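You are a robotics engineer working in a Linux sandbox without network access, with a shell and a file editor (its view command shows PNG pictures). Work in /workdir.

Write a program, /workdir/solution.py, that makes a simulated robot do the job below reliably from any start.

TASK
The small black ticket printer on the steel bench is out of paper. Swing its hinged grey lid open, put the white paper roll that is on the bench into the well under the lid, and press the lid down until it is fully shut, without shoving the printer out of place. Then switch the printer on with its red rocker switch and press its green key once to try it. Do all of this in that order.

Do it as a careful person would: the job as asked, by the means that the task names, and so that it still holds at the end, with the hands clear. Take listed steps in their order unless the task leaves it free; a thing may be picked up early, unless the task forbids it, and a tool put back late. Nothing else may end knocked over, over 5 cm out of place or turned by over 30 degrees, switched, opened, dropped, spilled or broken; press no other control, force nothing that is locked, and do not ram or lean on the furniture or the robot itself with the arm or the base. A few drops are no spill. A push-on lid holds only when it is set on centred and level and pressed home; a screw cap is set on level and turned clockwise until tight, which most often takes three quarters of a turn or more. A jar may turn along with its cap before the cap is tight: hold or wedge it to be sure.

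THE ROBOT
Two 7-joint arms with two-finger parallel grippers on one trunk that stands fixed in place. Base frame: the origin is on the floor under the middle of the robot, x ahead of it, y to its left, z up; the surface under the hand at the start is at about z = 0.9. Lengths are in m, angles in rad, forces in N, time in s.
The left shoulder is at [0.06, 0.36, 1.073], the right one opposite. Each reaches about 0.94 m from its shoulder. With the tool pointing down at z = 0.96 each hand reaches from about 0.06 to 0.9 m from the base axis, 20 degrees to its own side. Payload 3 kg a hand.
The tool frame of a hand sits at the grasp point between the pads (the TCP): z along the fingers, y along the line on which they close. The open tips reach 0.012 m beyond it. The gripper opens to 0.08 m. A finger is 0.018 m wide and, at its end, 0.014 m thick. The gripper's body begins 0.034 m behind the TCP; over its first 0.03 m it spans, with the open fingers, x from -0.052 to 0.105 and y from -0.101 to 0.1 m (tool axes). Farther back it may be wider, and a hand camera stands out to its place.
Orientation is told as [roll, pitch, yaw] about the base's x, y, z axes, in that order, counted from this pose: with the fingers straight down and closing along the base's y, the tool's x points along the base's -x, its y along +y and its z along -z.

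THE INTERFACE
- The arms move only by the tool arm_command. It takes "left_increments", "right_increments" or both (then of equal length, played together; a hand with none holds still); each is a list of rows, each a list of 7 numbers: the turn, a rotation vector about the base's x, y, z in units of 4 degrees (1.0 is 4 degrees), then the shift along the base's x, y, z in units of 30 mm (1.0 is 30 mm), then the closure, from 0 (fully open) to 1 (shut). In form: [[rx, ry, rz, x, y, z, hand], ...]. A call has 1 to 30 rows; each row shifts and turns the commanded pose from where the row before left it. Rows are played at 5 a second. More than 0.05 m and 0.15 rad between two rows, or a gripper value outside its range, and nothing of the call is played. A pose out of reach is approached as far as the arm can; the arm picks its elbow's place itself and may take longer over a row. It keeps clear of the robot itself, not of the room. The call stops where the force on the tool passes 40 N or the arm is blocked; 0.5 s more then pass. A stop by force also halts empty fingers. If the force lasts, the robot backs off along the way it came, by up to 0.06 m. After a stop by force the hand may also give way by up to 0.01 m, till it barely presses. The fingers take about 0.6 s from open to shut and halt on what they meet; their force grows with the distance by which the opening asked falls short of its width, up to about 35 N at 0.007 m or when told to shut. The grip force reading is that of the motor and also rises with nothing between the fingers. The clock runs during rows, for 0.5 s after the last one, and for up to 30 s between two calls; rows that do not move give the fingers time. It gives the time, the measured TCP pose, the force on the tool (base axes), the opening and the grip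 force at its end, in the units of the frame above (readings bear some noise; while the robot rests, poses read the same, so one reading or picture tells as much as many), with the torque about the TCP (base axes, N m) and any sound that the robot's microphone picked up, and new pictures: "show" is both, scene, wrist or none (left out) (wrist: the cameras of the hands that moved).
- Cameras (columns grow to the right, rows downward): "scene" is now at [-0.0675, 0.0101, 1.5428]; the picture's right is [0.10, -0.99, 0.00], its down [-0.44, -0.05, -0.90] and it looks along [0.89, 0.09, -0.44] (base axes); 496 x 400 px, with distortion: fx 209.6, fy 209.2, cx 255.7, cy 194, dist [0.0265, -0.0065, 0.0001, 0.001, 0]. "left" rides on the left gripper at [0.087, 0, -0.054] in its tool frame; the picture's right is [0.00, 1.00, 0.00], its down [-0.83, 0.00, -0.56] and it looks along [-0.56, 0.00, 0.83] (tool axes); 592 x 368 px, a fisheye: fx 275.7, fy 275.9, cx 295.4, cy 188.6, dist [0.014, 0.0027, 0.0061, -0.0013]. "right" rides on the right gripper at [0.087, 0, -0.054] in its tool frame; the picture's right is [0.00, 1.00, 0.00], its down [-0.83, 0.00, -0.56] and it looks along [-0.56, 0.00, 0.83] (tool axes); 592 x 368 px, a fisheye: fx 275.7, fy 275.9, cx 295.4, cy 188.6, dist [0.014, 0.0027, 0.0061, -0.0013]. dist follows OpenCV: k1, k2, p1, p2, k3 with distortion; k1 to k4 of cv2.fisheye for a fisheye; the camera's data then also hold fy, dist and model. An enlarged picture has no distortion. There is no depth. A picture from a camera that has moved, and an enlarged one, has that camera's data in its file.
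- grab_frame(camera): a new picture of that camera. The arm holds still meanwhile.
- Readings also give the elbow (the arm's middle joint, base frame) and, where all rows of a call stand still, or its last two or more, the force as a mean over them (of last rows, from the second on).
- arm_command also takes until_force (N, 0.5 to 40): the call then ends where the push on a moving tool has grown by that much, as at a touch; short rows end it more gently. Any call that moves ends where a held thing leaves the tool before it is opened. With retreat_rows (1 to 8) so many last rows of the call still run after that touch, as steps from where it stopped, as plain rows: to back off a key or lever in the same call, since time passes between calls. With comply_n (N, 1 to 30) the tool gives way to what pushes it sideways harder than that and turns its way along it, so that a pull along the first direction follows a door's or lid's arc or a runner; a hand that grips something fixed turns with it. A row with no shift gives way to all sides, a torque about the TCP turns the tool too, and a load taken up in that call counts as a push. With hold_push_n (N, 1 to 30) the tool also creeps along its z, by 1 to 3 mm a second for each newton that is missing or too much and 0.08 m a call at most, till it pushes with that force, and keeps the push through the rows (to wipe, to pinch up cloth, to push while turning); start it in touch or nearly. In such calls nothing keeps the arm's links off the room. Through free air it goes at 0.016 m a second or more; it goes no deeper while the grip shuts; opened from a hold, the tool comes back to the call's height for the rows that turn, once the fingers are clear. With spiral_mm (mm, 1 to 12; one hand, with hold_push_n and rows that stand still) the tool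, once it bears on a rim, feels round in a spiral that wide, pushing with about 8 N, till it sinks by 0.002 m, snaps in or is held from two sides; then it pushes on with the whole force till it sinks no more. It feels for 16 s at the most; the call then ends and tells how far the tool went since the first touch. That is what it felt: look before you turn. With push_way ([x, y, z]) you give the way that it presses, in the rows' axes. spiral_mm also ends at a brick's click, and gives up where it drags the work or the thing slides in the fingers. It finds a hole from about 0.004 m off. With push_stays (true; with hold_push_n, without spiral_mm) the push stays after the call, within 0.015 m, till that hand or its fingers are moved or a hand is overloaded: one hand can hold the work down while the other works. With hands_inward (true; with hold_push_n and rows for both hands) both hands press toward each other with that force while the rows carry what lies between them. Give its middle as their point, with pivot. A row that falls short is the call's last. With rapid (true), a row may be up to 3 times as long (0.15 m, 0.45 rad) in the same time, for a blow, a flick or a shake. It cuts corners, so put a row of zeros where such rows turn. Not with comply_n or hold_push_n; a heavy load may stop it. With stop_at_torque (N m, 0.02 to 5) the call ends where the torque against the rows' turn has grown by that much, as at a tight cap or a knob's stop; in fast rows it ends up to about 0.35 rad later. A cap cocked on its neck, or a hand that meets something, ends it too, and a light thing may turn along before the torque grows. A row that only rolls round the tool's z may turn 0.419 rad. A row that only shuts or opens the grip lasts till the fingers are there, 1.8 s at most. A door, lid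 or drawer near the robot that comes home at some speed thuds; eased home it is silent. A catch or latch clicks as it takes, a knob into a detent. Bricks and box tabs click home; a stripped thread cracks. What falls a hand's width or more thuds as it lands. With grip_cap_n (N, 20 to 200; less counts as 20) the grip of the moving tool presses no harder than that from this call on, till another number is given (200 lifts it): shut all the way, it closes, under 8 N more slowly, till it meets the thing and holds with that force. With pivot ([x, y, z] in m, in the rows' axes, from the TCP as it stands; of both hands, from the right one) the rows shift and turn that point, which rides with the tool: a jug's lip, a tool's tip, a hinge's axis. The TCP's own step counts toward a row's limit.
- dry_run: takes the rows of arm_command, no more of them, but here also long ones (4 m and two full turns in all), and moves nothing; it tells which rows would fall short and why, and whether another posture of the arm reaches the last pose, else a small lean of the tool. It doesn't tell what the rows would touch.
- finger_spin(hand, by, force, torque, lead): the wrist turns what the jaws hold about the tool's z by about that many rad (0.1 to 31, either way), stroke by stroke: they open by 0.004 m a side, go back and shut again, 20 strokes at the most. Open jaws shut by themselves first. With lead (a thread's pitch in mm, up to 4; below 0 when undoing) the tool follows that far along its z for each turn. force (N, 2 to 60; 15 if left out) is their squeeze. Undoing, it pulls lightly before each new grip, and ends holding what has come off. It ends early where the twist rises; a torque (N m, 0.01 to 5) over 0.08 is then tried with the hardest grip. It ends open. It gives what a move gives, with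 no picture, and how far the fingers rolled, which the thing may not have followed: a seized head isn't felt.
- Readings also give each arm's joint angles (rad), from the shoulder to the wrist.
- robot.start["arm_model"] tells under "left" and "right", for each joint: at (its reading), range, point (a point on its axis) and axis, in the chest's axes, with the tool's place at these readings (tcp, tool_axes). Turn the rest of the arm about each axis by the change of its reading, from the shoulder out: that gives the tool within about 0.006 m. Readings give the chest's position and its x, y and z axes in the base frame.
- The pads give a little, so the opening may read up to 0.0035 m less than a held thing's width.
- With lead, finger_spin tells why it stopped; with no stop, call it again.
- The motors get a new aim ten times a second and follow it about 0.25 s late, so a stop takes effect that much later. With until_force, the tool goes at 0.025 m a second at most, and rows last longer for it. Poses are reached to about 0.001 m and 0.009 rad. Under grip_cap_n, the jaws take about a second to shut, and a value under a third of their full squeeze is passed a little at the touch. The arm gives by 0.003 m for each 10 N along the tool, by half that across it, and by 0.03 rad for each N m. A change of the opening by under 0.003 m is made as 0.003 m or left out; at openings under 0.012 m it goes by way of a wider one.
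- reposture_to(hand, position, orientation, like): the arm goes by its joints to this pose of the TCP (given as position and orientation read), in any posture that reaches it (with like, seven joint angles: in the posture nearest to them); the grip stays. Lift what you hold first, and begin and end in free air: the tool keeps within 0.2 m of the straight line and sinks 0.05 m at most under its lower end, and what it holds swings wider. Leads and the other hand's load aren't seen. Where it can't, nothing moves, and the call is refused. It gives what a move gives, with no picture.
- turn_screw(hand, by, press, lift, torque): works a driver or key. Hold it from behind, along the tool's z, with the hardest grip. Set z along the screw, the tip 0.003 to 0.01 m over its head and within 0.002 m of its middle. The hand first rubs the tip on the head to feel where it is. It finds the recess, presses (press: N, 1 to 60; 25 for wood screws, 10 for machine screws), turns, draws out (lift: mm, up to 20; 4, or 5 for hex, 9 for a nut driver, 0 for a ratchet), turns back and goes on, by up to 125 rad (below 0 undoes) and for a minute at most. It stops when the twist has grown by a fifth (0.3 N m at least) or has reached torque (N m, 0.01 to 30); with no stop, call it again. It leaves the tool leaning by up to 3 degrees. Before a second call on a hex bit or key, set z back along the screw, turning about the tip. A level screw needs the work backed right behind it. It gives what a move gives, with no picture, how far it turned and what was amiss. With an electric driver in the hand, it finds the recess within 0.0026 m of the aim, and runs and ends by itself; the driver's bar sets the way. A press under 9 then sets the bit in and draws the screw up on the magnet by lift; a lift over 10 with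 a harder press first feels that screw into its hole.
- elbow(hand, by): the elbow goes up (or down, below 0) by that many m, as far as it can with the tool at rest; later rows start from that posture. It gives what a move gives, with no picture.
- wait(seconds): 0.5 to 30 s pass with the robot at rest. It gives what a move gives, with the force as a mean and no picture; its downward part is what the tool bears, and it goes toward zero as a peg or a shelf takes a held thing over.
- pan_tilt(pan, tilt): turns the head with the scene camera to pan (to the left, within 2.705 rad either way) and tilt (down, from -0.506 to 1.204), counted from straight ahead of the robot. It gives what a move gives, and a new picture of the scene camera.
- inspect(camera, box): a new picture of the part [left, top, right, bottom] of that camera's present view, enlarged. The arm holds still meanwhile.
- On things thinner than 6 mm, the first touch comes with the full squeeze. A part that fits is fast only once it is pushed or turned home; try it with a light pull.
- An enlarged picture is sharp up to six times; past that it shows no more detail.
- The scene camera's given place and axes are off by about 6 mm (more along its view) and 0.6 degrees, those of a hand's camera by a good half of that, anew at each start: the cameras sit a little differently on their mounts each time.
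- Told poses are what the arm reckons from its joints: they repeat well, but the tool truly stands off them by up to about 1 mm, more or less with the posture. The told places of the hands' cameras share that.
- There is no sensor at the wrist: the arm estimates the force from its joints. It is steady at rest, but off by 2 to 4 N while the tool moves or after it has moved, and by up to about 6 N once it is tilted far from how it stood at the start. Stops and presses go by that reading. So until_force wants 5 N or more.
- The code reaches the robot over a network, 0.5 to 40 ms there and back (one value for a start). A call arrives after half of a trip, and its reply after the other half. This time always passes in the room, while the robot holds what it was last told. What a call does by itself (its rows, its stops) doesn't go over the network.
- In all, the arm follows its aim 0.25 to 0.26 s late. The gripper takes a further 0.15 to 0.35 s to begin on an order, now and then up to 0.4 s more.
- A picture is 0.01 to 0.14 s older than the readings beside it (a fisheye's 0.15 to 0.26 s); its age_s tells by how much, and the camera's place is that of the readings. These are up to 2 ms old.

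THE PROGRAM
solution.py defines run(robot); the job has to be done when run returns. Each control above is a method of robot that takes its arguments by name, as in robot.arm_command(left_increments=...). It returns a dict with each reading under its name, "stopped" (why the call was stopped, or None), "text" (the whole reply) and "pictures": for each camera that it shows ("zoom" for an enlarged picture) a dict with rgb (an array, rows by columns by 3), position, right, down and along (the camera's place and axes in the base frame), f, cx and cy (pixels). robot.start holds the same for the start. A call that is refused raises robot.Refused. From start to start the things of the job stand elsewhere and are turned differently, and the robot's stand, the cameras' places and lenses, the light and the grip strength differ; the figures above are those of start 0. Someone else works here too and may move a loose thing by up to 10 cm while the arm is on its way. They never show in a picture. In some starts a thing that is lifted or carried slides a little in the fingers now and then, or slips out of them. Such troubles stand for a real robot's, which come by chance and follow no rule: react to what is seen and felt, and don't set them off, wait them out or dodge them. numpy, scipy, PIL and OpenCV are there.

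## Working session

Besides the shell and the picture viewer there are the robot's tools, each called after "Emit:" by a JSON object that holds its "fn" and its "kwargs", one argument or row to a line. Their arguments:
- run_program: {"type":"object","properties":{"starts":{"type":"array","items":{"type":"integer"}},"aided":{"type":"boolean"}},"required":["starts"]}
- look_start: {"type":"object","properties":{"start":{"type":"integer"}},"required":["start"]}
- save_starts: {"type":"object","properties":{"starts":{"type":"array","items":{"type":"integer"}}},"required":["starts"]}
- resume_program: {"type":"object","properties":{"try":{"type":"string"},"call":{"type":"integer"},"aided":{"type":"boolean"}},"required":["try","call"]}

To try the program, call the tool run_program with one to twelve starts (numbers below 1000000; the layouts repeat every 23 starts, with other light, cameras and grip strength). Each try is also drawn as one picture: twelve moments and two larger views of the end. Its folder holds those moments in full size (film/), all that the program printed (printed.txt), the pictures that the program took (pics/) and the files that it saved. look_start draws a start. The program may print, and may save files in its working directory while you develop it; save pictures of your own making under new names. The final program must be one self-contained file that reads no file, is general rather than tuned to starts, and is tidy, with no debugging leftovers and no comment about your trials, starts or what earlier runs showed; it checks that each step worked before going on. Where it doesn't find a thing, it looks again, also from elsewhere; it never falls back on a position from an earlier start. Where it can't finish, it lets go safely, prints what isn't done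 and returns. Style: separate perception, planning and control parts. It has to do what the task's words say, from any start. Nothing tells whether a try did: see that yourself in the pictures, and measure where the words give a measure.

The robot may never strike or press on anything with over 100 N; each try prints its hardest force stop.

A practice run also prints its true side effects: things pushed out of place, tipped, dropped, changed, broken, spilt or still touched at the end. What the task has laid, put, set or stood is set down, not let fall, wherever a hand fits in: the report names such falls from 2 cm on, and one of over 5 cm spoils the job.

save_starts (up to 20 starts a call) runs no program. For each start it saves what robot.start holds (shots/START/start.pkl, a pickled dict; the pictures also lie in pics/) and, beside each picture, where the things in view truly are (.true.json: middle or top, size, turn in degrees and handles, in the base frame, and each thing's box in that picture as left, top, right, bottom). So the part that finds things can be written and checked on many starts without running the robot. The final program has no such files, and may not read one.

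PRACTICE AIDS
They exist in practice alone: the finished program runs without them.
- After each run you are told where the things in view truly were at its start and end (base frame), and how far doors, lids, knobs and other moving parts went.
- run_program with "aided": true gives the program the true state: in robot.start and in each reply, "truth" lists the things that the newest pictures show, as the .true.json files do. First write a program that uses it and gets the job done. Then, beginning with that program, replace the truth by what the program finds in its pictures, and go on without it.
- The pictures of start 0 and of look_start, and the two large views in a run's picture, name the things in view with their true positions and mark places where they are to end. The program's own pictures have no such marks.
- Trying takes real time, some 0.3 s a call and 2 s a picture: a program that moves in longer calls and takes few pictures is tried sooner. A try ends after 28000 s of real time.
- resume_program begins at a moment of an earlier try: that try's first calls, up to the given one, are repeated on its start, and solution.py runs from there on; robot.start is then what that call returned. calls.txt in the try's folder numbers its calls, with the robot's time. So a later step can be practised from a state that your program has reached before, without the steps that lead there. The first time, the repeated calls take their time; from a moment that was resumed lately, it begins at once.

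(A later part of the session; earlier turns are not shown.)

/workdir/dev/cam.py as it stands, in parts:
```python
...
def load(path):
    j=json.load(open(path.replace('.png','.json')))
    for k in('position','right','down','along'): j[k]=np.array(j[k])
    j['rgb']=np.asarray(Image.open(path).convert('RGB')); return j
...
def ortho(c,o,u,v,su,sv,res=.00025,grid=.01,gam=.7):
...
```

View /workdir/dev/t.png

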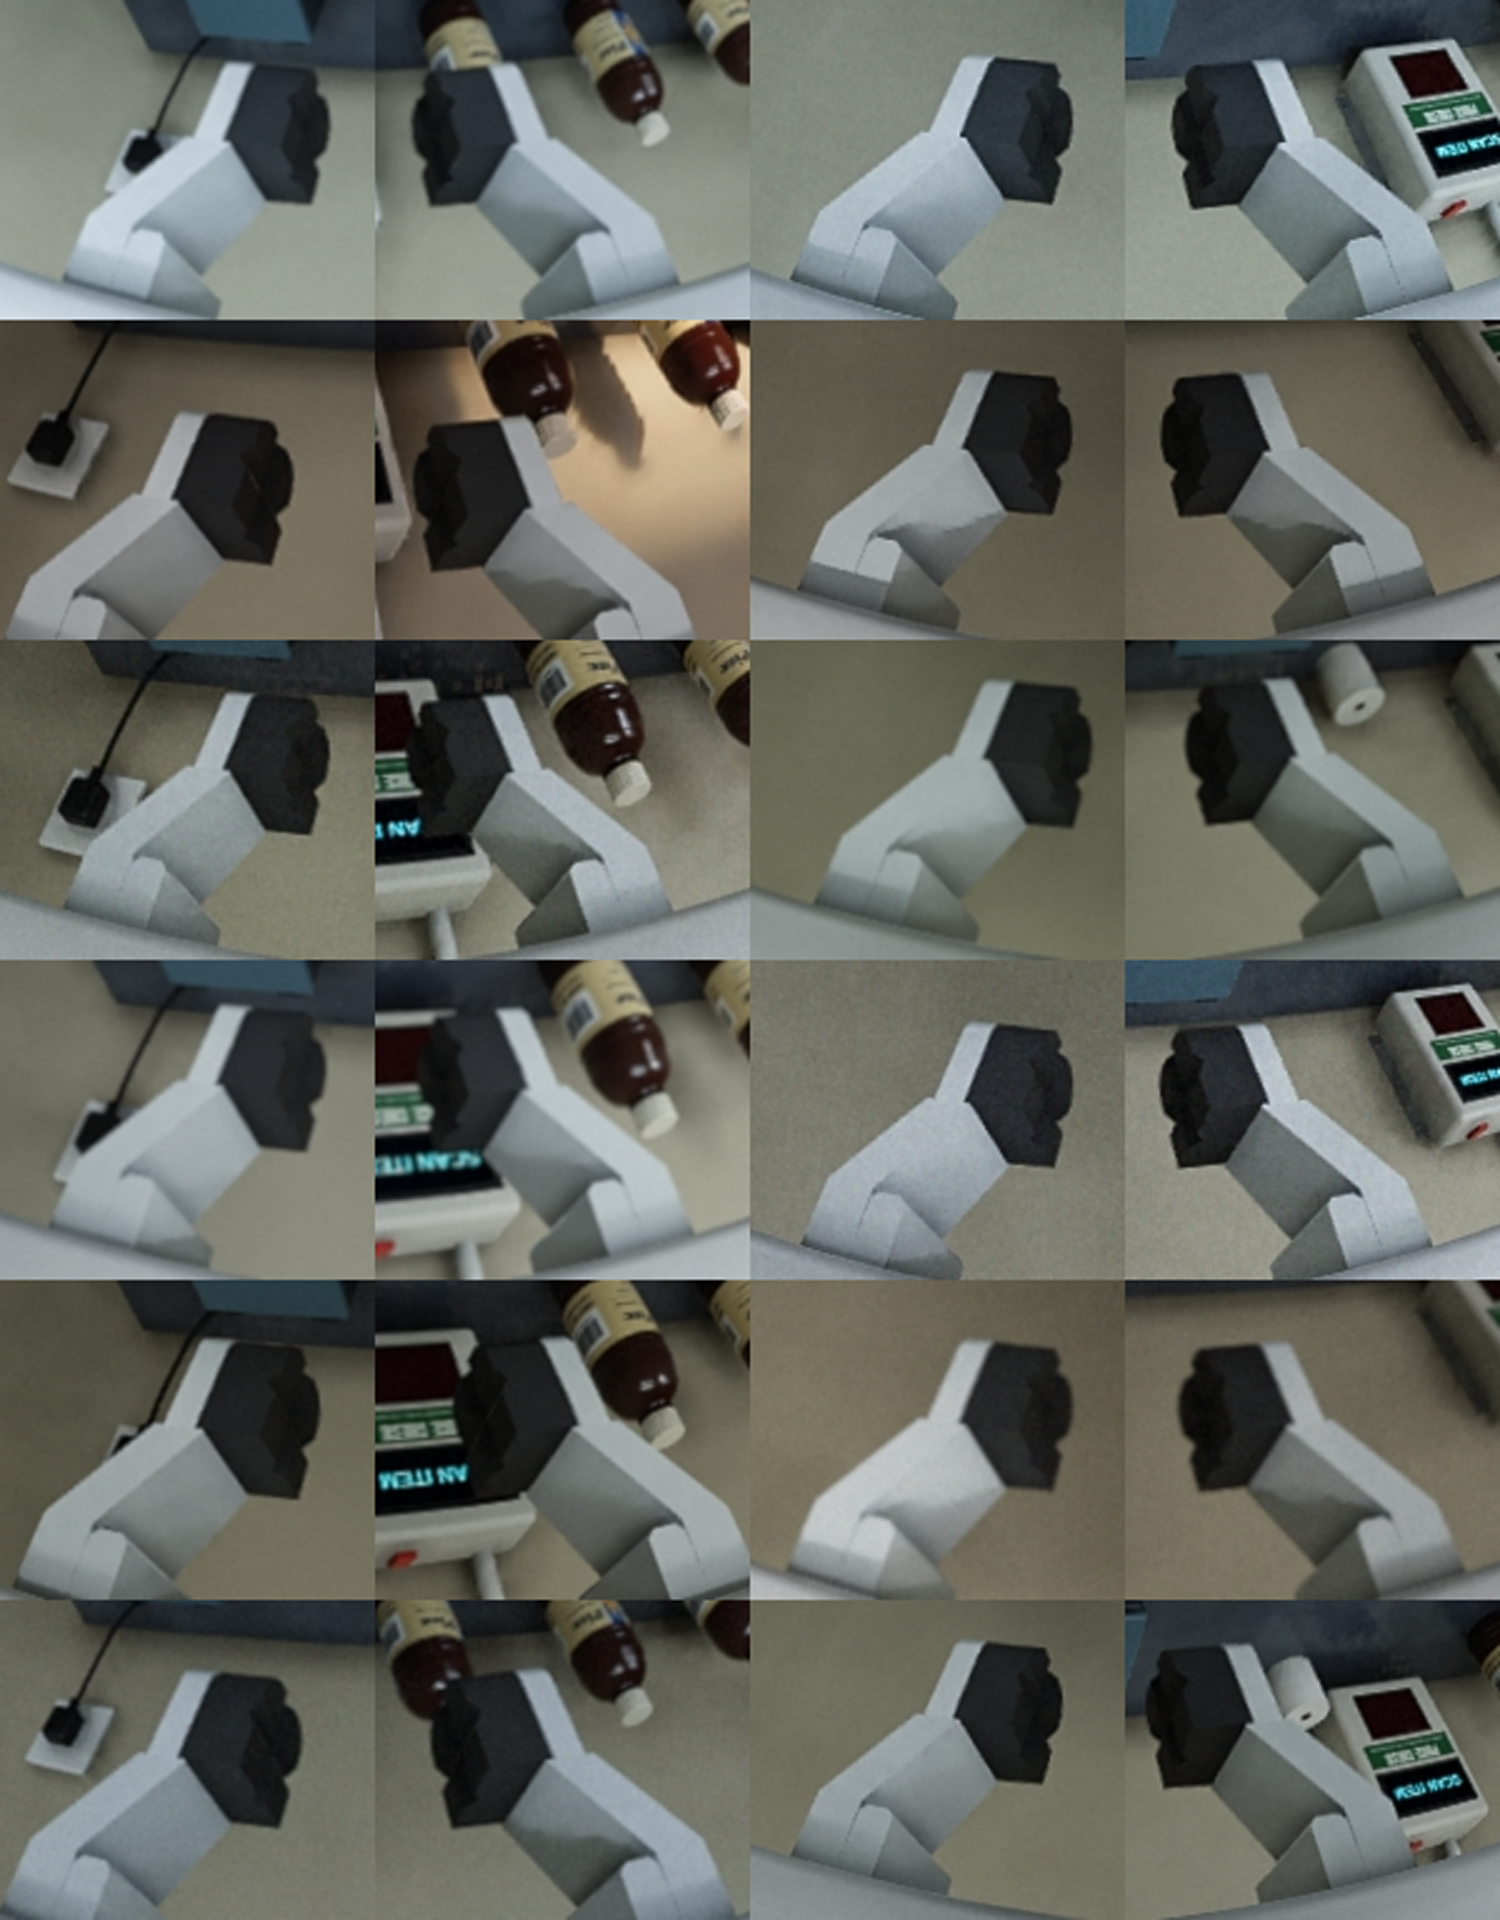

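```bash
cd /workdir; ls; ls dev runs; cat dev/base.py; cat dev/cam.py; cat dev/tile.py; cat dev/pr.sh; cat solution.py | tail -80
```

```text
dev
pics
runs
shots
solution.py
start0
dev:
base.py
cam.py
pr.sh
s1.png
s2.png
sheet.py
t.png
tile.py

runs:
003_start0
004_start0
005_start0
006_start0
007_start0
008_start0
009_start0
010_start0
import pickle
import numpy as np
from scipy.spatial.transform import Rotation as Rot
R0=np.diag([-1.,1,-1])
def rpy(r=0,p=0,y=0): return Rot.from_euler('xyz',np.radians([r,p,y])).as_matrix()@R0
def Ry(a): return Rot.from_euler('y',a,degrees=True).as_matrix()
def stretch(h,p,R):
    S=np.array([.06,.36 if h=='left' else -.36,1.073]); z=R[:,2]; d=p-.207*z-S; a=d@z
    return np.hypot(a,np.sqrt(d@d-a*a)-.088)
class B:
    def __init__(s,robot):
        s.r=robot; s.last=robot.start; s.g={h:1-robot.start[h+'_gripper_width']/.08 for h in('left','right')}; s.n=0
        s.cmd={h:s.pose(h) for h in s.g}
    def pose(s,h):
        return np.array(s.last[h+'_position']),Rot.from_euler('xyz',s.last[h+'_orientation']).as_matrix()@R0
    def go(s,h,p=None,R=None,g=None,v=.03,w=.12,hold=0,**k):
        p0,Ra=s.cmd[h]
        p=p0 if p is None else np.array(p,float); R=Ra if R is None else R
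        if g is not None: s.g[h]=float(np.clip(g,0,1))
        rv=Rot.from_matrix(R@Ra.T).as_rotvec(); d=p-p0
        n=max(1,int(np.ceil(max(np.linalg.norm(d)/v,np.linalg.norm(rv)/w))))
        rows=[[*(np.degrees(rv)/4/n),*(d/.03/n),s.g[h]]]*n+[[0]*6+[s.g[h]]]*hold
        s.cmd[h]=(p,R)
        for i in range(0,len(rows),30):
            s.last=s.r.arm_command(**{h+'_increments':[[float(x) for x in r] for r in rows[i:i+30]]},**k)
            if s.last['stopped'] or 'out of reach' in s.last['text']: s.cmd[h]=s.pose(h); break
        s.say(h,p)
        return s.last
    def rep(s,h,p,R,like=None):
        k={} if like is None else dict(like=[float(x) for x in like])
        s.last=s.r.reposture_to(hand=h,position=[float(x) for x in p],orientation=[float(x) for x in Rot.from_matrix(R@R0.T).as_euler('xyz')],**k)
        s.cmd[h]=(np.array(p,float),R); s.say(h,p)
    def say(s,h,p=None):
        L=s.last
        print(h[0],'t',L['t'],'p',L[h+'_position'],'' if p is None else ('e',((np.array(L[h+'_position'])-p)*1000).round(1).tolist()),'o',np.degrees(L[h+'_orientation']).round(0),'F',L.get(h+'_mean force',L[h+'_force']),'w',L[h+'_gripper_width'],L[h+'_finger_force'],'q4',L[h+'_joint angles'][3],L['stopped'] or '',*[l for l in L['text'].split('\n') if 'reach' in l or 'heard' in l.lower()])
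    def snap(s,cam,name=None,box=None):
        r=s.r.grab_frame(camera=cam) if box is None else s.r.inspect(camera=cam,box=box)
        return r
    def truth(s,*names):
        T={t['name']:t for t in s.last.get('truth',[])}
        print('       ',*[(n.split()[-1],t['now']) if 'now' in t else (n.split()[-1],t['centre'],t.get('yaw'),t.get('tilt')) for n,t in T.items() if n in (names or ('printer lid','ticket printer'))])
        return T
import numpy as np, cv2, json, pickle
from PIL import Image
def load(path):
    j=json.load(open(path.replace('.png','.json')))
    for k in('position','right','down','along'): j[k]=np.array(j[k])
    j['rgb']=np.asarray(Image.open(path).convert('RGB')); return j
def proj(c,P):
    P=np.asarray(P,float); d=P-c['position']
    x,y,z=d@c['right'],d@c['down'],d@c['along']
    m=c.get('model'); k=c.get('dist'); fy=c.get('fy',c['f'])
    if m=='fisheye':
        r=np.hypot(x,y); th=np.arctan2(r,z); t2=th*th
        s=th*(1+t2*(k[0]+t2*(k[1]+t2*(k[2]+t2*k[3]))))/np.maximum(r,1e-9); a,b=x*s,y*s
    else:
        z=np.maximum(z,1e-6); a,b=x/z,y/z
        if m=='radial':
            r2=a*a+b*b; s=1+r2*(k[0]+r2*(k[1]+r2*k[4]))
            a,b=a*s+2*k[2]*a*b+k[3]*(r2+2*a*a),b*s+k[2]*(r2+2*b*b)+2*k[3]*a*b
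    return np.stack([c['cx']+c['f']*a,c['cy']+fy*b],-1)
def ortho(c,o,u,v,su,sv,res=.00025,grid=.01,gam=.7):
    o,u,v=map(lambda a:np.array(a,float),(o,u,v))
    nu,nv=int(su/res),int(sv/res)
    U,V=np.meshgrid((np.arange(nu)-nu//2)*res,(np.arange(nv)-nv//2)*res)
    uv=proj(c,o+U[...,None]*u+V[...,None]*v).astype('f4')
    im=cv2.remap(c['rgb'],uv[...,0],uv[...,1],cv2.INTER_CUBIC)
    im=(255*(im/255.)**gam).astype('uint8')
    if grid:
        ov=im.copy(); st=int(round(grid/res))
        for i in range(nu//2%st,nu,st):
            cv2.line(ov,(i,0),(i,nv),(255,255,0),1); cv2.putText(im,'%d'%round((i-nu//2)*res*1000),(i+1,10),0,.3,(255,255,255),1)
        for i in range(nv//2%st,nv,st):
            cv2.line(ov,(0,i),(nu,i),(255,255,0),1); cv2.putText(im,'%d'%round((i-nv//2)*res*1000),(1,i-1),0,.3,(255,255,255),1)
        im=cv2.addWeighted(im,.8,ov,.2,0)
    return im
import sys
from PIL import Image,ImageDraw
import numpy as np
out=sys.argv[1]; cols=int(sys.argv[2]); gam=float(sys.argv[3]); fs=sys.argv[4:]
ims=[Image.open(f).convert('RGB') for f in fs]
w=max(i.width for i in ims); 
rows=[ims[i:i+cols] for i in range(0,len(ims),cols)]
H=sum(max(i.height for i in r) for r in rows)
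o=Image.new('RGB',(w*cols,H)); y=0;k=0
for r in rows:
    for j,i in enumerate(r):
        i=Image.fromarray((255*(np.asarray(i)/255.)**gam).astype('uint8'))
        o.paste(i,(j*w,y)); ImageDraw.Draw(o).text((j*w+4,y+4),'/'.join(fs[k].split('/')[-3::2]),fill=(255,255,0)); k+=1
    y+=max(i.height for i in r)
o.save(out)
cut -c1-300 $1/printed.txt | awk '{ if ($0 ~ /^    /) printf "%s", $0; else printf "\n%s", $0}' | grep -v '^$' | sed 's/  */ /g; s/; the commanded pose now.*tool got//'
        if g is not None: s.g[h]=float(np.clip(g,0,1))
        rv=Rot.from_matrix(R@Ra.T).as_rotvec(); d=p-p0
        n=max(1,int(np.ceil(max(np.linalg.norm(d)/v,np.linalg.norm(rv)/w))))
        rows=[[*(np.degrees(rv)/4/n),*(d/.03/n),s.g[h]]]*n+[[0]*6+[s.g[h]]]*hold
        s.cmd[h]=(p,R)
        for i in range(0,len(rows),30):
            s.last=s.r.arm_command(**{h+'_increments':[[float(x) for x in r] for r in rows[i:i+30]]},**k)
            if s.last['stopped'] or 'out of reach' in s.last['text']: s.cmd[h]=s.pose(h); break
        s.say(h,p)
        return s.last
    def rep(s,h,p,R,like=None):
        k={} if like is None else dict(like=[float(x) for x in like])
        s.last=s.r.reposture_to(hand=h,position=[float(x) for x in p],orientation=[float(x) for x in Rot.from_matrix(R@R0.T).as_euler('xyz')],**k)
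        s.cmd[h]=(np.array(p,float),R); s.say(h,p)
    def say(s,h,p=None):
        L=s.last
        print(h[0],'t',L['t'],'p',L[h+'_position'],'' if p is None else ('e',((np.array(L[h+'_position'])-p)*1000).round(1).tolist()),'o',np.degrees(L[h+'_orientation']).round(0),'F',L.get(h+'_mean force',L[h+'_force']),'w',L[h+'_gripper_width'],L[h+'_finger_force'],'q4',L[h+'_joint angles'][3],L['stopped'] or '',*[l for l in L['text'].split('\n') if 'reach' in l or 'heard' in l.lower()])
    def snap(s,cam,name=None,box=None):
        r=s.r.grab_frame(camera=cam) if box is None else s.r.inspect(camera=cam,box=box)
        return r
    def truth(s,*names):
        T={t['name']:t for t in s.last.get('truth',[])}
        print('       ',*[(n.split()[-1],t['now']) if 'now' in t else (n.split()[-1],t['centre'],t.get('yaw'),t.get('tilt')) for n,t in T.items() if n in (names or ('printer lid','ticket printer'))])
        return T
def run(robot):
    b=B(robot); N=('ticket paper roll','ticket printer')
    piv=np.array([.848,-.161,.975])
    R=rpy(0,-40,0); c=np.array([.538,.011,.93]); g=c+[0,0,.015]
    b.go('right',g-.09*R[:,2]+[0,0,.03],R,v=.045)
    b.go('right',g-.05*R[:,2],R)
    b.snap('right')
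    b.go('right',g,R,v=.02)
    b.go('right',g=1,grip_cap_n=200)
    b.snap('right')
    b.go('right',g+[0,0,.03],R)
    b.go('right',[.52,-.03,.965],rpy(0,0,-40))
    b.go('right',[.52,-.05,.945],rpy(0,50,-90))
    b.snap('right');b.truth(*N)
    b.go('right',[.52,-.05,.92],v=.004,until_force=6);b.truth(*N)
    b.snap('scene',box=[200,200,400,350])
    b.go('right',g=0,hold=2);b.truth(*N)
    p,R=b.cmd['right']
    b.go('right',p-.06*R[:,2]+[0,0,.03]);b.truth(*N)
    R=rpy(0,-8,0)
    b.go('right',[.50,-.04,1.03],R)
    b.last=dict(b.last,truth=b.snap('right')['truth']); T=b.truth(*N); print(T['ticket paper roll'])
    c=np.array(T['ticket paper roll']['centre'])
    b.go('right',c+[0,0,.05],R)
    b.go('right',c+[0,0,.020],R,v=.01)
    b.go('right',g=1)
    b.snap('right')
    b.go('right',c+[0,0,.12],R)
    b.go('right',[.782,-.161,1.047],R)
    b.snap('right');b.truth(*N)
    b.go('right',[.782,-.161,.98],R,v=.02)
    b.go('right',[.782,-.161,.95],R,v=.004,until_force=6);b.truth(*N)
    b.snap('right')
    b.go('right',g=1-.066/.08,hold=2);b.truth(*N)
    b.go('right',[.782,-.161,1.02],R,v=.015);b.truth(*N)
    b.go('right',[.76,-.16,1.13],R,v=.045)
    b.snap('right');b.truth(*N)
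    R=rpy(0,-45,0)
    def hook(th,u=.124): return piv+Ry(th)@np.array([-u,0,.022])
    b.go('right',[.82,-.16,1.14],R,g=.15)
    b.go('right',hook(100,.145),R)
    b.go('right',hook(100),R,v=.01)
    for th in (85,70,60): b.go('right',hook(th),rpy(0,-45+(100-th)*.5,0),v=.01); b.truth()
    R=rpy(0,-15,0)
    b.go('right',[.696,-.125,1.01],R,g=1,hold=3)
    b.go('right',[.696,-.125,.987],R,v=.004,until_force=7)
    b.go('right',[.696,-.125,1.01],R)
    b.go('right',[.689,-.19,1.01],R)
    b.snap('right')
    b.go('right',[.689,-.19,.983],R,v=.004,until_force=7)
    b.go('right',[.68,-.18,1.03],R)
    b.snap('right')
    b.go('right',[.62,-.16,1.05],R,g=0)
    b.snap('right')
    b.last=robot.wait(seconds=2); b.say('right')
    b.snap('right')
```

```bash
cd /workdir; python -c "
import pickle,numpy as np
s=pickle.load(open('shots/0/start.pkl','rb'))
for k,v in s.items():
    if k=='pictures':
        for c,p in v.items():
            print(c,{a:(b.shape if hasattr(b,'shape') and getattr(b,'ndim',0)>1 else b) for a,b in p.items()})
    else: print(k,':',v)
"; cat shots/0/pics/*scene.true.json
```

```text
stopped : None
text : t: 0.0
left_position: [0.467, 0.1311, 1.3308]
left_orientation: [0.0, 0.0, 0.0]
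left_force: [0.0, 0.0, 0.0]
left_moment: [0.0, 0.0, 0.0]
left_gripper_width: 0.08
left_finger_force: 0.0
left_joint angles: [0.342, -0.222, 0.143, 1.642, 0.031, 1.721, 0.485]
left_elbow: [0.0659, 0.346, 1.3991]
right_position: [0.5013, -0.2832, 1.2885]
right_orientation: [-0.002, 0.0, 0.002]
right_force: [0.0, 0.0, 0.0]
right_moment: [0.0, 0.0, 0.0]
right_gripper_width: 0.08
right_finger_force: 0.0
right_joint angles: [0.082, -0.319, 0.073, 1.854, 0.021, 1.607, 0.15]
right_elbow: [0.0382, -0.356, 1.3989]
chest position: [0.0001, -0.0001, 1.0729]
chest axes: [[1.0, 0.0, 0.0], [0.0, 1.0, 0.0], [0.0, 0.0, 1.0]]
head pan, tilt: [0.103, 0.461]
t : 0.0
left_position : [0.467, 0.1311, 1.3308]
left_orientation : [0.0, 0.0, 0.0]
left_force : [0.0, 0.0, 0.0]
left_moment : [0.0, 0.0, 0.0]
left_gripper_width : 0.08
left_finger_force : 0.0
left_joint angles : [0.342, -0.222, 0.143, 1.642, 0.031, 1.721, 0.485]
left_elbow : [0.0659, 0.346, 1.3991]
right_position : [0.5013, -0.2832, 1.2885]
right_orientation : [-0.002, 0.0, 0.002]
right_force : [0.0, 0.0, 0.0]
right_moment : [0.0, 0.0, 0.0]
right_gripper_width : 0.08
right_finger_force : 0.0
right_joint angles : [0.082, -0.319, 0.073, 1.854, 0.021, 1.607, 0.15]
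right_elbow : [0.0382, -0.356, 1.3989]
chest position : [0.0001, -0.0001, 1.0729]
chest axes : [[1.0, 0.0, 0.0], [0.0, 1.0, 0.0], [0.0, 0.0, 1.0]]
head pan, tilt : [0.103, 0.461]
scene {'position': array([-0.0675,  0.0101,  1.5428]), 'right': array([ 0.1034, -0.9946,  0.    ]), 'down': array([-0.4425, -0.046 , -0.8956]), 'along': array([ 0.8908,  0.0926, -0.4449]), 'f': 209.6, 'cx': 255.7, 'cy': 194.0, 'fy': 209.2, 'dist': array([ 0.0265, -0.0065,  0.0001,  0.001 ,  0.    ]), 'model': 'radial', 'age_s': 0.04, 'rgb': (400, 496, 3)}
right {'position': array([ 0.4147, -0.2825,  1.3413]), 'right': array([-0.0034,  1.    , -0.001 ]), 'down': array([0.8276, 0.0033, 0.5613]), 'along': array([ 0.5613,  0.0011, -0.8276]), 'f': 275.7, 'cx': 295.4, 'cy': 188.6, 'fy': 275.9, 'dist': array([ 0.014 ,  0.0027,  0.0061, -0.0013]), 'model': 'fisheye', 'age_s': 0.17, 'rgb': (368, 592, 3)}
left {'position': array([0.3811, 0.1323, 1.385 ]), 'right': array([-1.4e-03,  1.0e+00,  5.0e-04]), 'down': array([0.8281, 0.001 , 0.5607]), 'along': array([ 0.5607,  0.0012, -0.8281]), 'f': 275.7, 'cx': 295.4, 'cy': 188.6, 'fy': 275.9, 'dist': array([ 0.014 ,  0.0027,  0.0061, -0.0013]), 'model': 'fisheye', 'age_s': 0.209, 'rgb': (368, 592, 3)}
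arm_model : {'left': {'at': [0.34174, -0.22201, 0.14224, 1.64148, 0.03159, 1.72055, 0.48573], 'range': [[-2.86234, 2.86234], [-1.72788, 1.72788], [-2.86234, 2.86234], [0.10472, 3.03687], [-2.86234, 2.86234], [-0.57596, 3.12414], [-3.64774, 2.07694]], 'point': [[0.06, 0.36, 0.0], [0.06, 0.36, 0.0], [-0.0056, 0.3833, 0.3082], [0.0656, 0.3456, 0.3262], [0.3894, 0.1719, 0.4648], [0.3894, 0.1719, 0.4648], [0.4672, 0.1309, 0.3577]], 'axis': [[0.0, 0.0, -1.0], [0.3352, 0.9422, 0.0], [0.2075, -0.0738, -0.9754], [0.4621, 0.8863, 0.0312], [-0.8747, 0.4613, -0.1485], [0.4665, 0.8845, 0.0001], [0.0006, -0.0004, 1.0]], 'slides': [False, False, False, False, False, False, False], 'tcp': [0.4671, 0.1309, 0.2577], 'tool_axes': [[-1.0, -0.0004, 0.0006], [-0.0004, 1.0, 0.0004], [-0.0006, 0.0004, -1.0]]}, 'right': {'at': [0.08238, -0.32009, 0.07243, 1.85302, 0.02164, 1.60762, 0.14957], 'range': [[-2.86234, 2.86234], [-1.72788, 1.72788], [-2.86234, 2.86234], [0.10472, 3.03687], [-2.86234, 2.86234], [-0.57596, 3.12414], [-3.64774, 2.07694]], 'point': [[0.06, -0.36, 0.0], [0.06, -0.36, 0.0], [-0.0391, -0.3682, 0.2999], [0.0382, -0.3558, 0.3258], [0.4143, -0.2963, 0.4225], [0.4143, -0.2963, 0.4225], [0.5013, -0.2831, 0.3155]], 'axis': [[0.0, 0.0, 1.0], [-0.0823, 0.9966, 0.0], [-0.3136, -0.0259, 0.9492], [-0.1505, 0.9883, -0.0228], [0.9878, 0.1513, 0.037], [-0.1514, 0.9885, -0.0011], [0.0004, -0.0011, -1.0]], 'slides': [False, False, False, False, False, False, False], 'tcp': [0.5013, -0.2832, 0.2155], 'tool_axes': [[-1.0, -0.0023, -0.0004], [-0.0023, 1.0, -0.0011], [0.0004, -0.0011, -1.0]]}}
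{"time_s": 0.0, "things": [{"name": "printer lid", "centre": [0.78, -0.16, 0.979], "handles": [[0.728, -0.16, 0.988]], "moves": "turns", "axis": [0.0, 1.0, 0.0], "pivot": [0.847, -0.16, 0.975], "now": -0.0, "shut_open": [0.0, 100.0], "box": [297, 217, 326, 233]}, {"name": "ticket paper roll", "centre": [0.538, 0.011, 0.93], "size": [0.054, 0.054, 0.06], "yaw": -85.0, "tilt": 0, "foot_top_z": [0.9, 0.96], "box": [266, 257, 280, 280]}, {"name": "printer power switch", "centre": [0.684, -0.125, 0.975], "handles": [[0.691, -0.125, 0.979]], "moves": "turns", "axis": [0.0, -1.0, 0.0], "pivot": [0.684, -0.125, 0.973], "now": 8.0, "shut_open": [8.0, -8.0]}, {"name": "green print key", "centre": [0.684, -0.19, 0.974], "handles": [[0.684, -0.19, 0.978]], "moves": "slides", "axis": [0.0, 0.0, -1.0], "now": -0.0, "shut_open": [0.0, 0.004], "box": [317, 237, 323, 241]}, {"name": "measuring jug", "centre": [0.57, 0.235, 0.972], "size": [0.173, 0.12, 0.145], "yaw": -110.0, "tilt": 0, "foot_top_z": [0.9, 1.045], "handles": [[0.543, 0.159, 0.98]], "box": [196, 225, 236, 271]}, {"name": "ticket printer", "centre": [0.747, -0.16, 0.937], "size": [0.12, 0.196, 0.074], "yaw": -90.0, "tilt": 0, "foot_top_z": [0.9, 0.974], "box": [295, 220, 328, 256]}]}
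```

```bash
cd /workdir; cat dev/sheet.py; python dev/tile.py dev/t.png 3 1.0 shots/0/pics/*scene.png shots/0/pics/*left.png shots/0/pics/*right.png shots/7/pics/*scene.png shots/7/pics/*left.png shots/7/pics/*right.png shots/19/pics/*scene.png shots/19/pics/*left.png shots/19/pics/*right.png; ls shots/0/pics runs/010_start0 runs/010_start0/pics runs/009_start0/pics
```

```text
import sys,pickle,numpy as np
from PIL import Image,ImageDraw
ids=[int(a) for a in sys.argv[2:]]
W=496+592*2
im=Image.new('RGB',(W,400*len(ids)))
for r,i in enumerate(ids):
    s=pickle.load(open(f'shots/{i}/start.pkl','rb'))
    x=0
    for c in ['scene','left','right']:
        p=Image.fromarray(s['pictures'][c]['rgb']); im.paste(p,(x,400*r)); x+=p.width
    ImageDraw.Draw(im).text((5,400*r+5),str(i),fill=(255,0,0))
im.save(sys.argv[1])
runs/009_start0/pics:
000_left.json
000_left.png
000_right.json
000_right.png
000_scene.json
000_scene.png
029_right.json
029_right.png
031_right.json
031_right.png
035_right.json
035_right.png
037_left.json
037_left.png
040_right.json
040_right.png
044_right.json
044_right.png
049_right.json
049_right.png
071_right.json
071_right.png
088_right.json
088_right.png
107_right.json
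107_right.png

runs/010_start0:
calls.txt
film
film.png
pics
printed.txt
solution.py

runs/010_start0/pics:
032_right.json
032_right.png
036_right.json
036_right.png
041_right.json
041_right.png
043_zoom.json
043_zoom.png
048_right.json
048_right.png
052_right.json
052_right.png
056_right.json
056_right.png
060_right.json
060_right.png
064_right.json
064_right.png
078_right.json
078_right.png
081_right.json
081_right.png
084_right.json
084_right.png
086_right.json
086_right.png

shots/0/pics:
000_left.json
000_left.png
000_left.true.json
000_right.json
000_right.png
000_right.true.json
000_scene.json
000_scene.png
000_scene.true.json
```

View /workdir/dev/t.png

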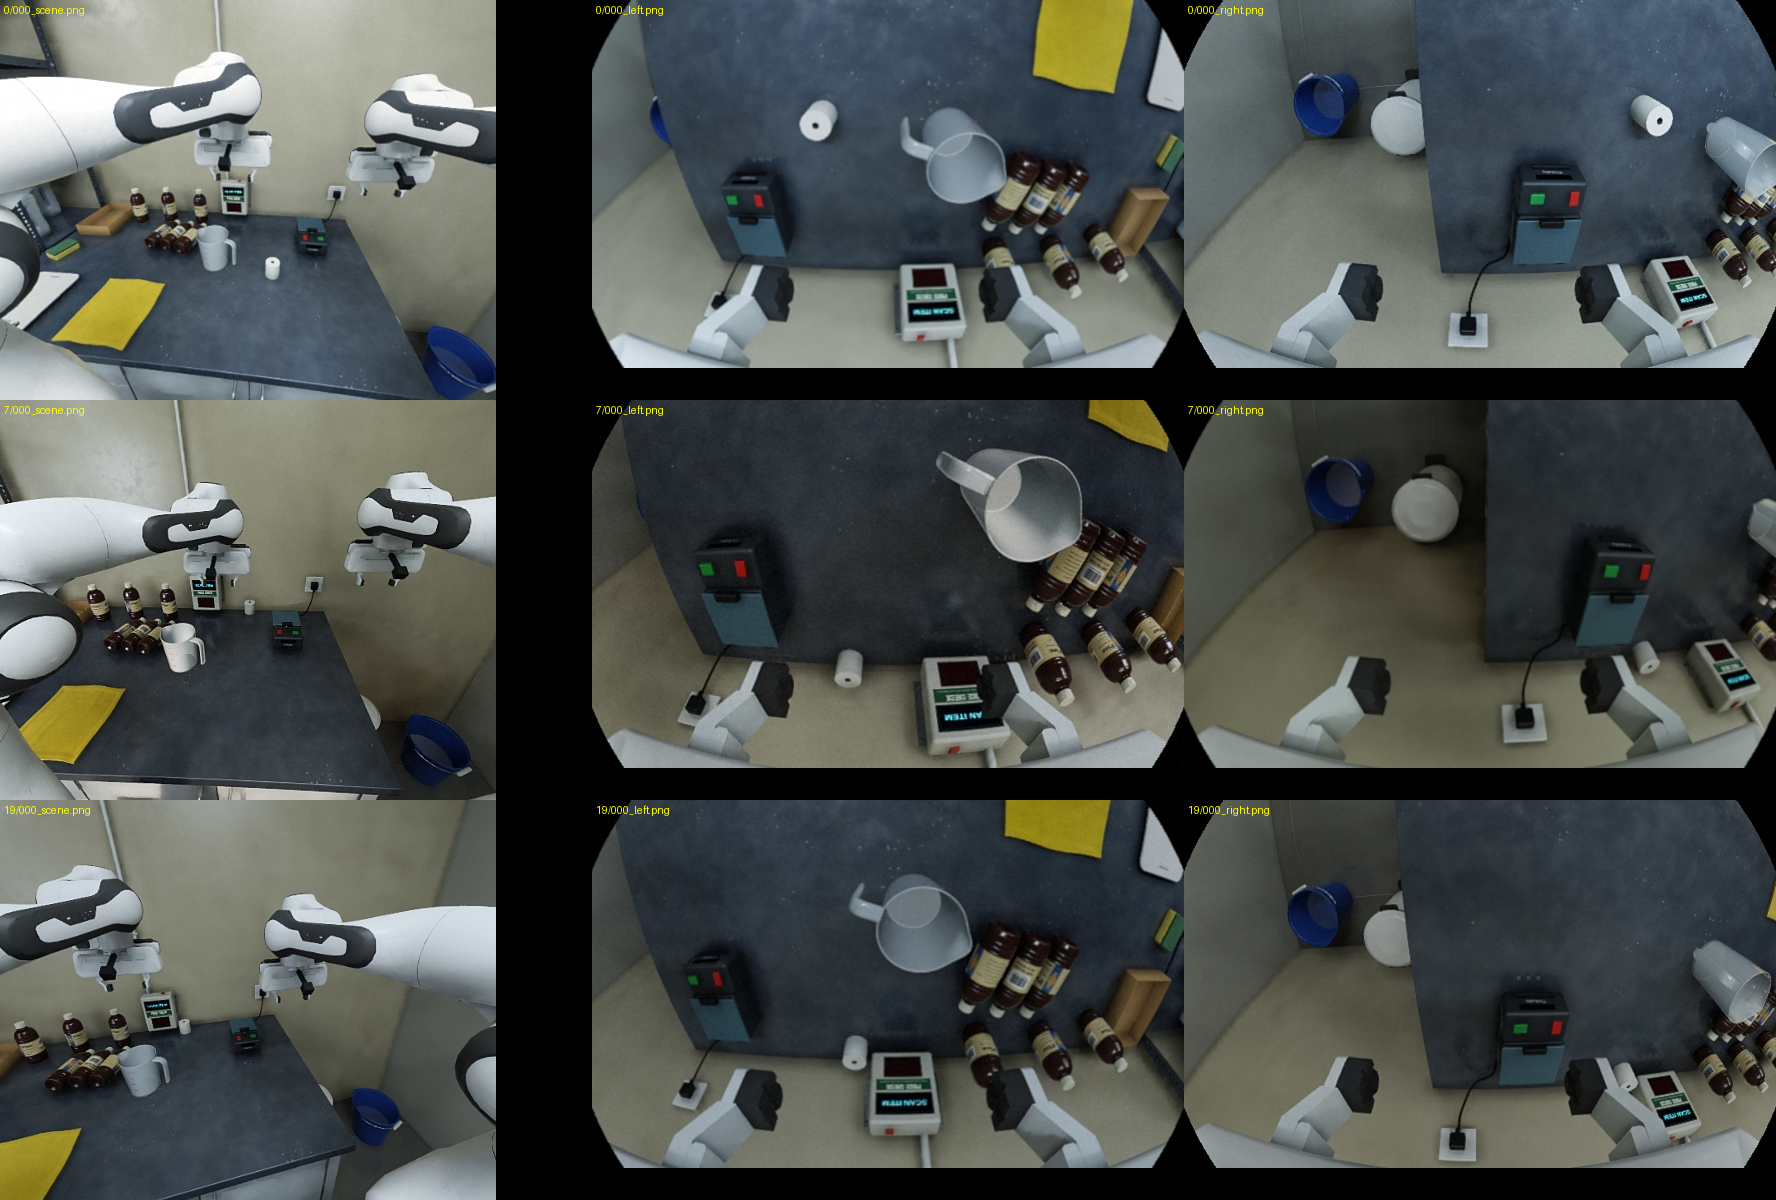

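```bash
cd /workdir; cat > dev/truth.py <<'E'
import json,glob,numpy as np,pickle
def truth(i):
    T={}
    for f in sorted(glob.glob(f'/workdir/shots/{i}/pics/*.true.json')):
        for t in json.load(open(f))['things']: T[t['name']]=t
    return T
def start(i): return pickle.load(open(f'/workdir/shots/{i}/start.pkl','rb'))
def off(i): return np.array(truth(i)['ticket printer']['centre'])-[.747,-.16,.937]
E
python - <<'E'
import sys; sys.path.insert(0,'dev')
from truth import *; from cam import *
import cv2
names={}
for i in range(23):
    for n,t in truth(i).items():
        names.setdefault(n,[]).append((i,(np.array(t['centre'])-off(i)).round(3).tolist(),t.get('size'),t.get('yaw')))
for n,v in names.items(): print(n,len(v),v[0],v[-1])
# sharpness of the mean over many views for planes x=const
for x in np.arange(.90,.99,.005):
    ims=[]
    for i in range(23):
        for c in('left','right'):
            p=start(i)['pictures'][c]
            im=ortho(p,np.array([x,.21,1.03])+off(i),[0,-1,0],[0,0,-1],.1,.14,res=.001,grid=0,gam=1).mean(2)
            ims.append((im-im.mean())/(im.std()+1))
    print(round(x,3),np.mean(ims,0).std().round(3))
E
```

```text
Traceback (most recent call last):
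  File "<stdin>", line 7, in <module>
  File "/workdir/dev/truth.py", line 8, in off
    def off(i): return np.array(truth(i)['ticket printer']['centre'])-[.747,-.16,.937]
                                ~~~~~~~~^^^^^^^^^^^^^^^^^^
KeyError: 'ticket printer'
```

```bash
cd /workdir; cat > dev/truth.py <<'E'
import json,glob,numpy as np,pickle,functools
@functools.cache
def truth(i):
    T={}
    for f in sorted(glob.glob(f'/workdir/shots/{i}/pics/*.true.json')):
        for t in json.load(open(f))['things']: T[t['name']]=t
    return T
@functools.cache
def start(i): return pickle.load(open(f'/workdir/shots/{i}/start.pkl','rb'))
def off(i): return np.array(truth(i)['printer lid']['pivot'])-[.847,-.16,.975]
E
python - <<'E'
import sys; sys.path.insert(0,'dev')
from truth import *; from cam import *
import cv2
names={}
for i in range(23):
    print(i,off(i).round(3),[ (n,t['centre']) for n,t in truth(i).items() if 'printer' not in n and 'key' not in n])
    for n,t in truth(i).items():
        names.setdefault(n,[]).append((i,(np.array(t['centre'])-off(i)).round(3).tolist(),t.get('size'),t.get('yaw')))
for n,v in names.items(): print(n,len(v),v[0],v[-1])
for x in np.arange(.90,.99,.005):
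    ims=[]
    for i in range(23):
        for c in('left','right'):
            p=start(i)['pictures'][c]
            im=ortho(p,np.array([x,.21,1.03])+off(i),[0,-1,0],[0,0,-1],.1,.14,res=.001,grid=0,gam=1).mean(2)
            ims.append((im-im.mean())/(im.std()+1))
    print(round(x,3),np.mean(ims,0).std().round(3))
E
```

```text
0 [0. 0. 0.] [('ticket paper roll', [0.538, 0.011, 0.93]), ('measuring jug', [0.57, 0.235, 0.972])]
1 [0.   0.05 0.  ] [('ticket paper roll', [0.858, 0.03, 0.93]), ('measuring jug', [0.57, 0.285, 0.972])]Traceback (most recent call last):
  File "<stdin>", line 8, in <module>
KeyError: 'centre'
```

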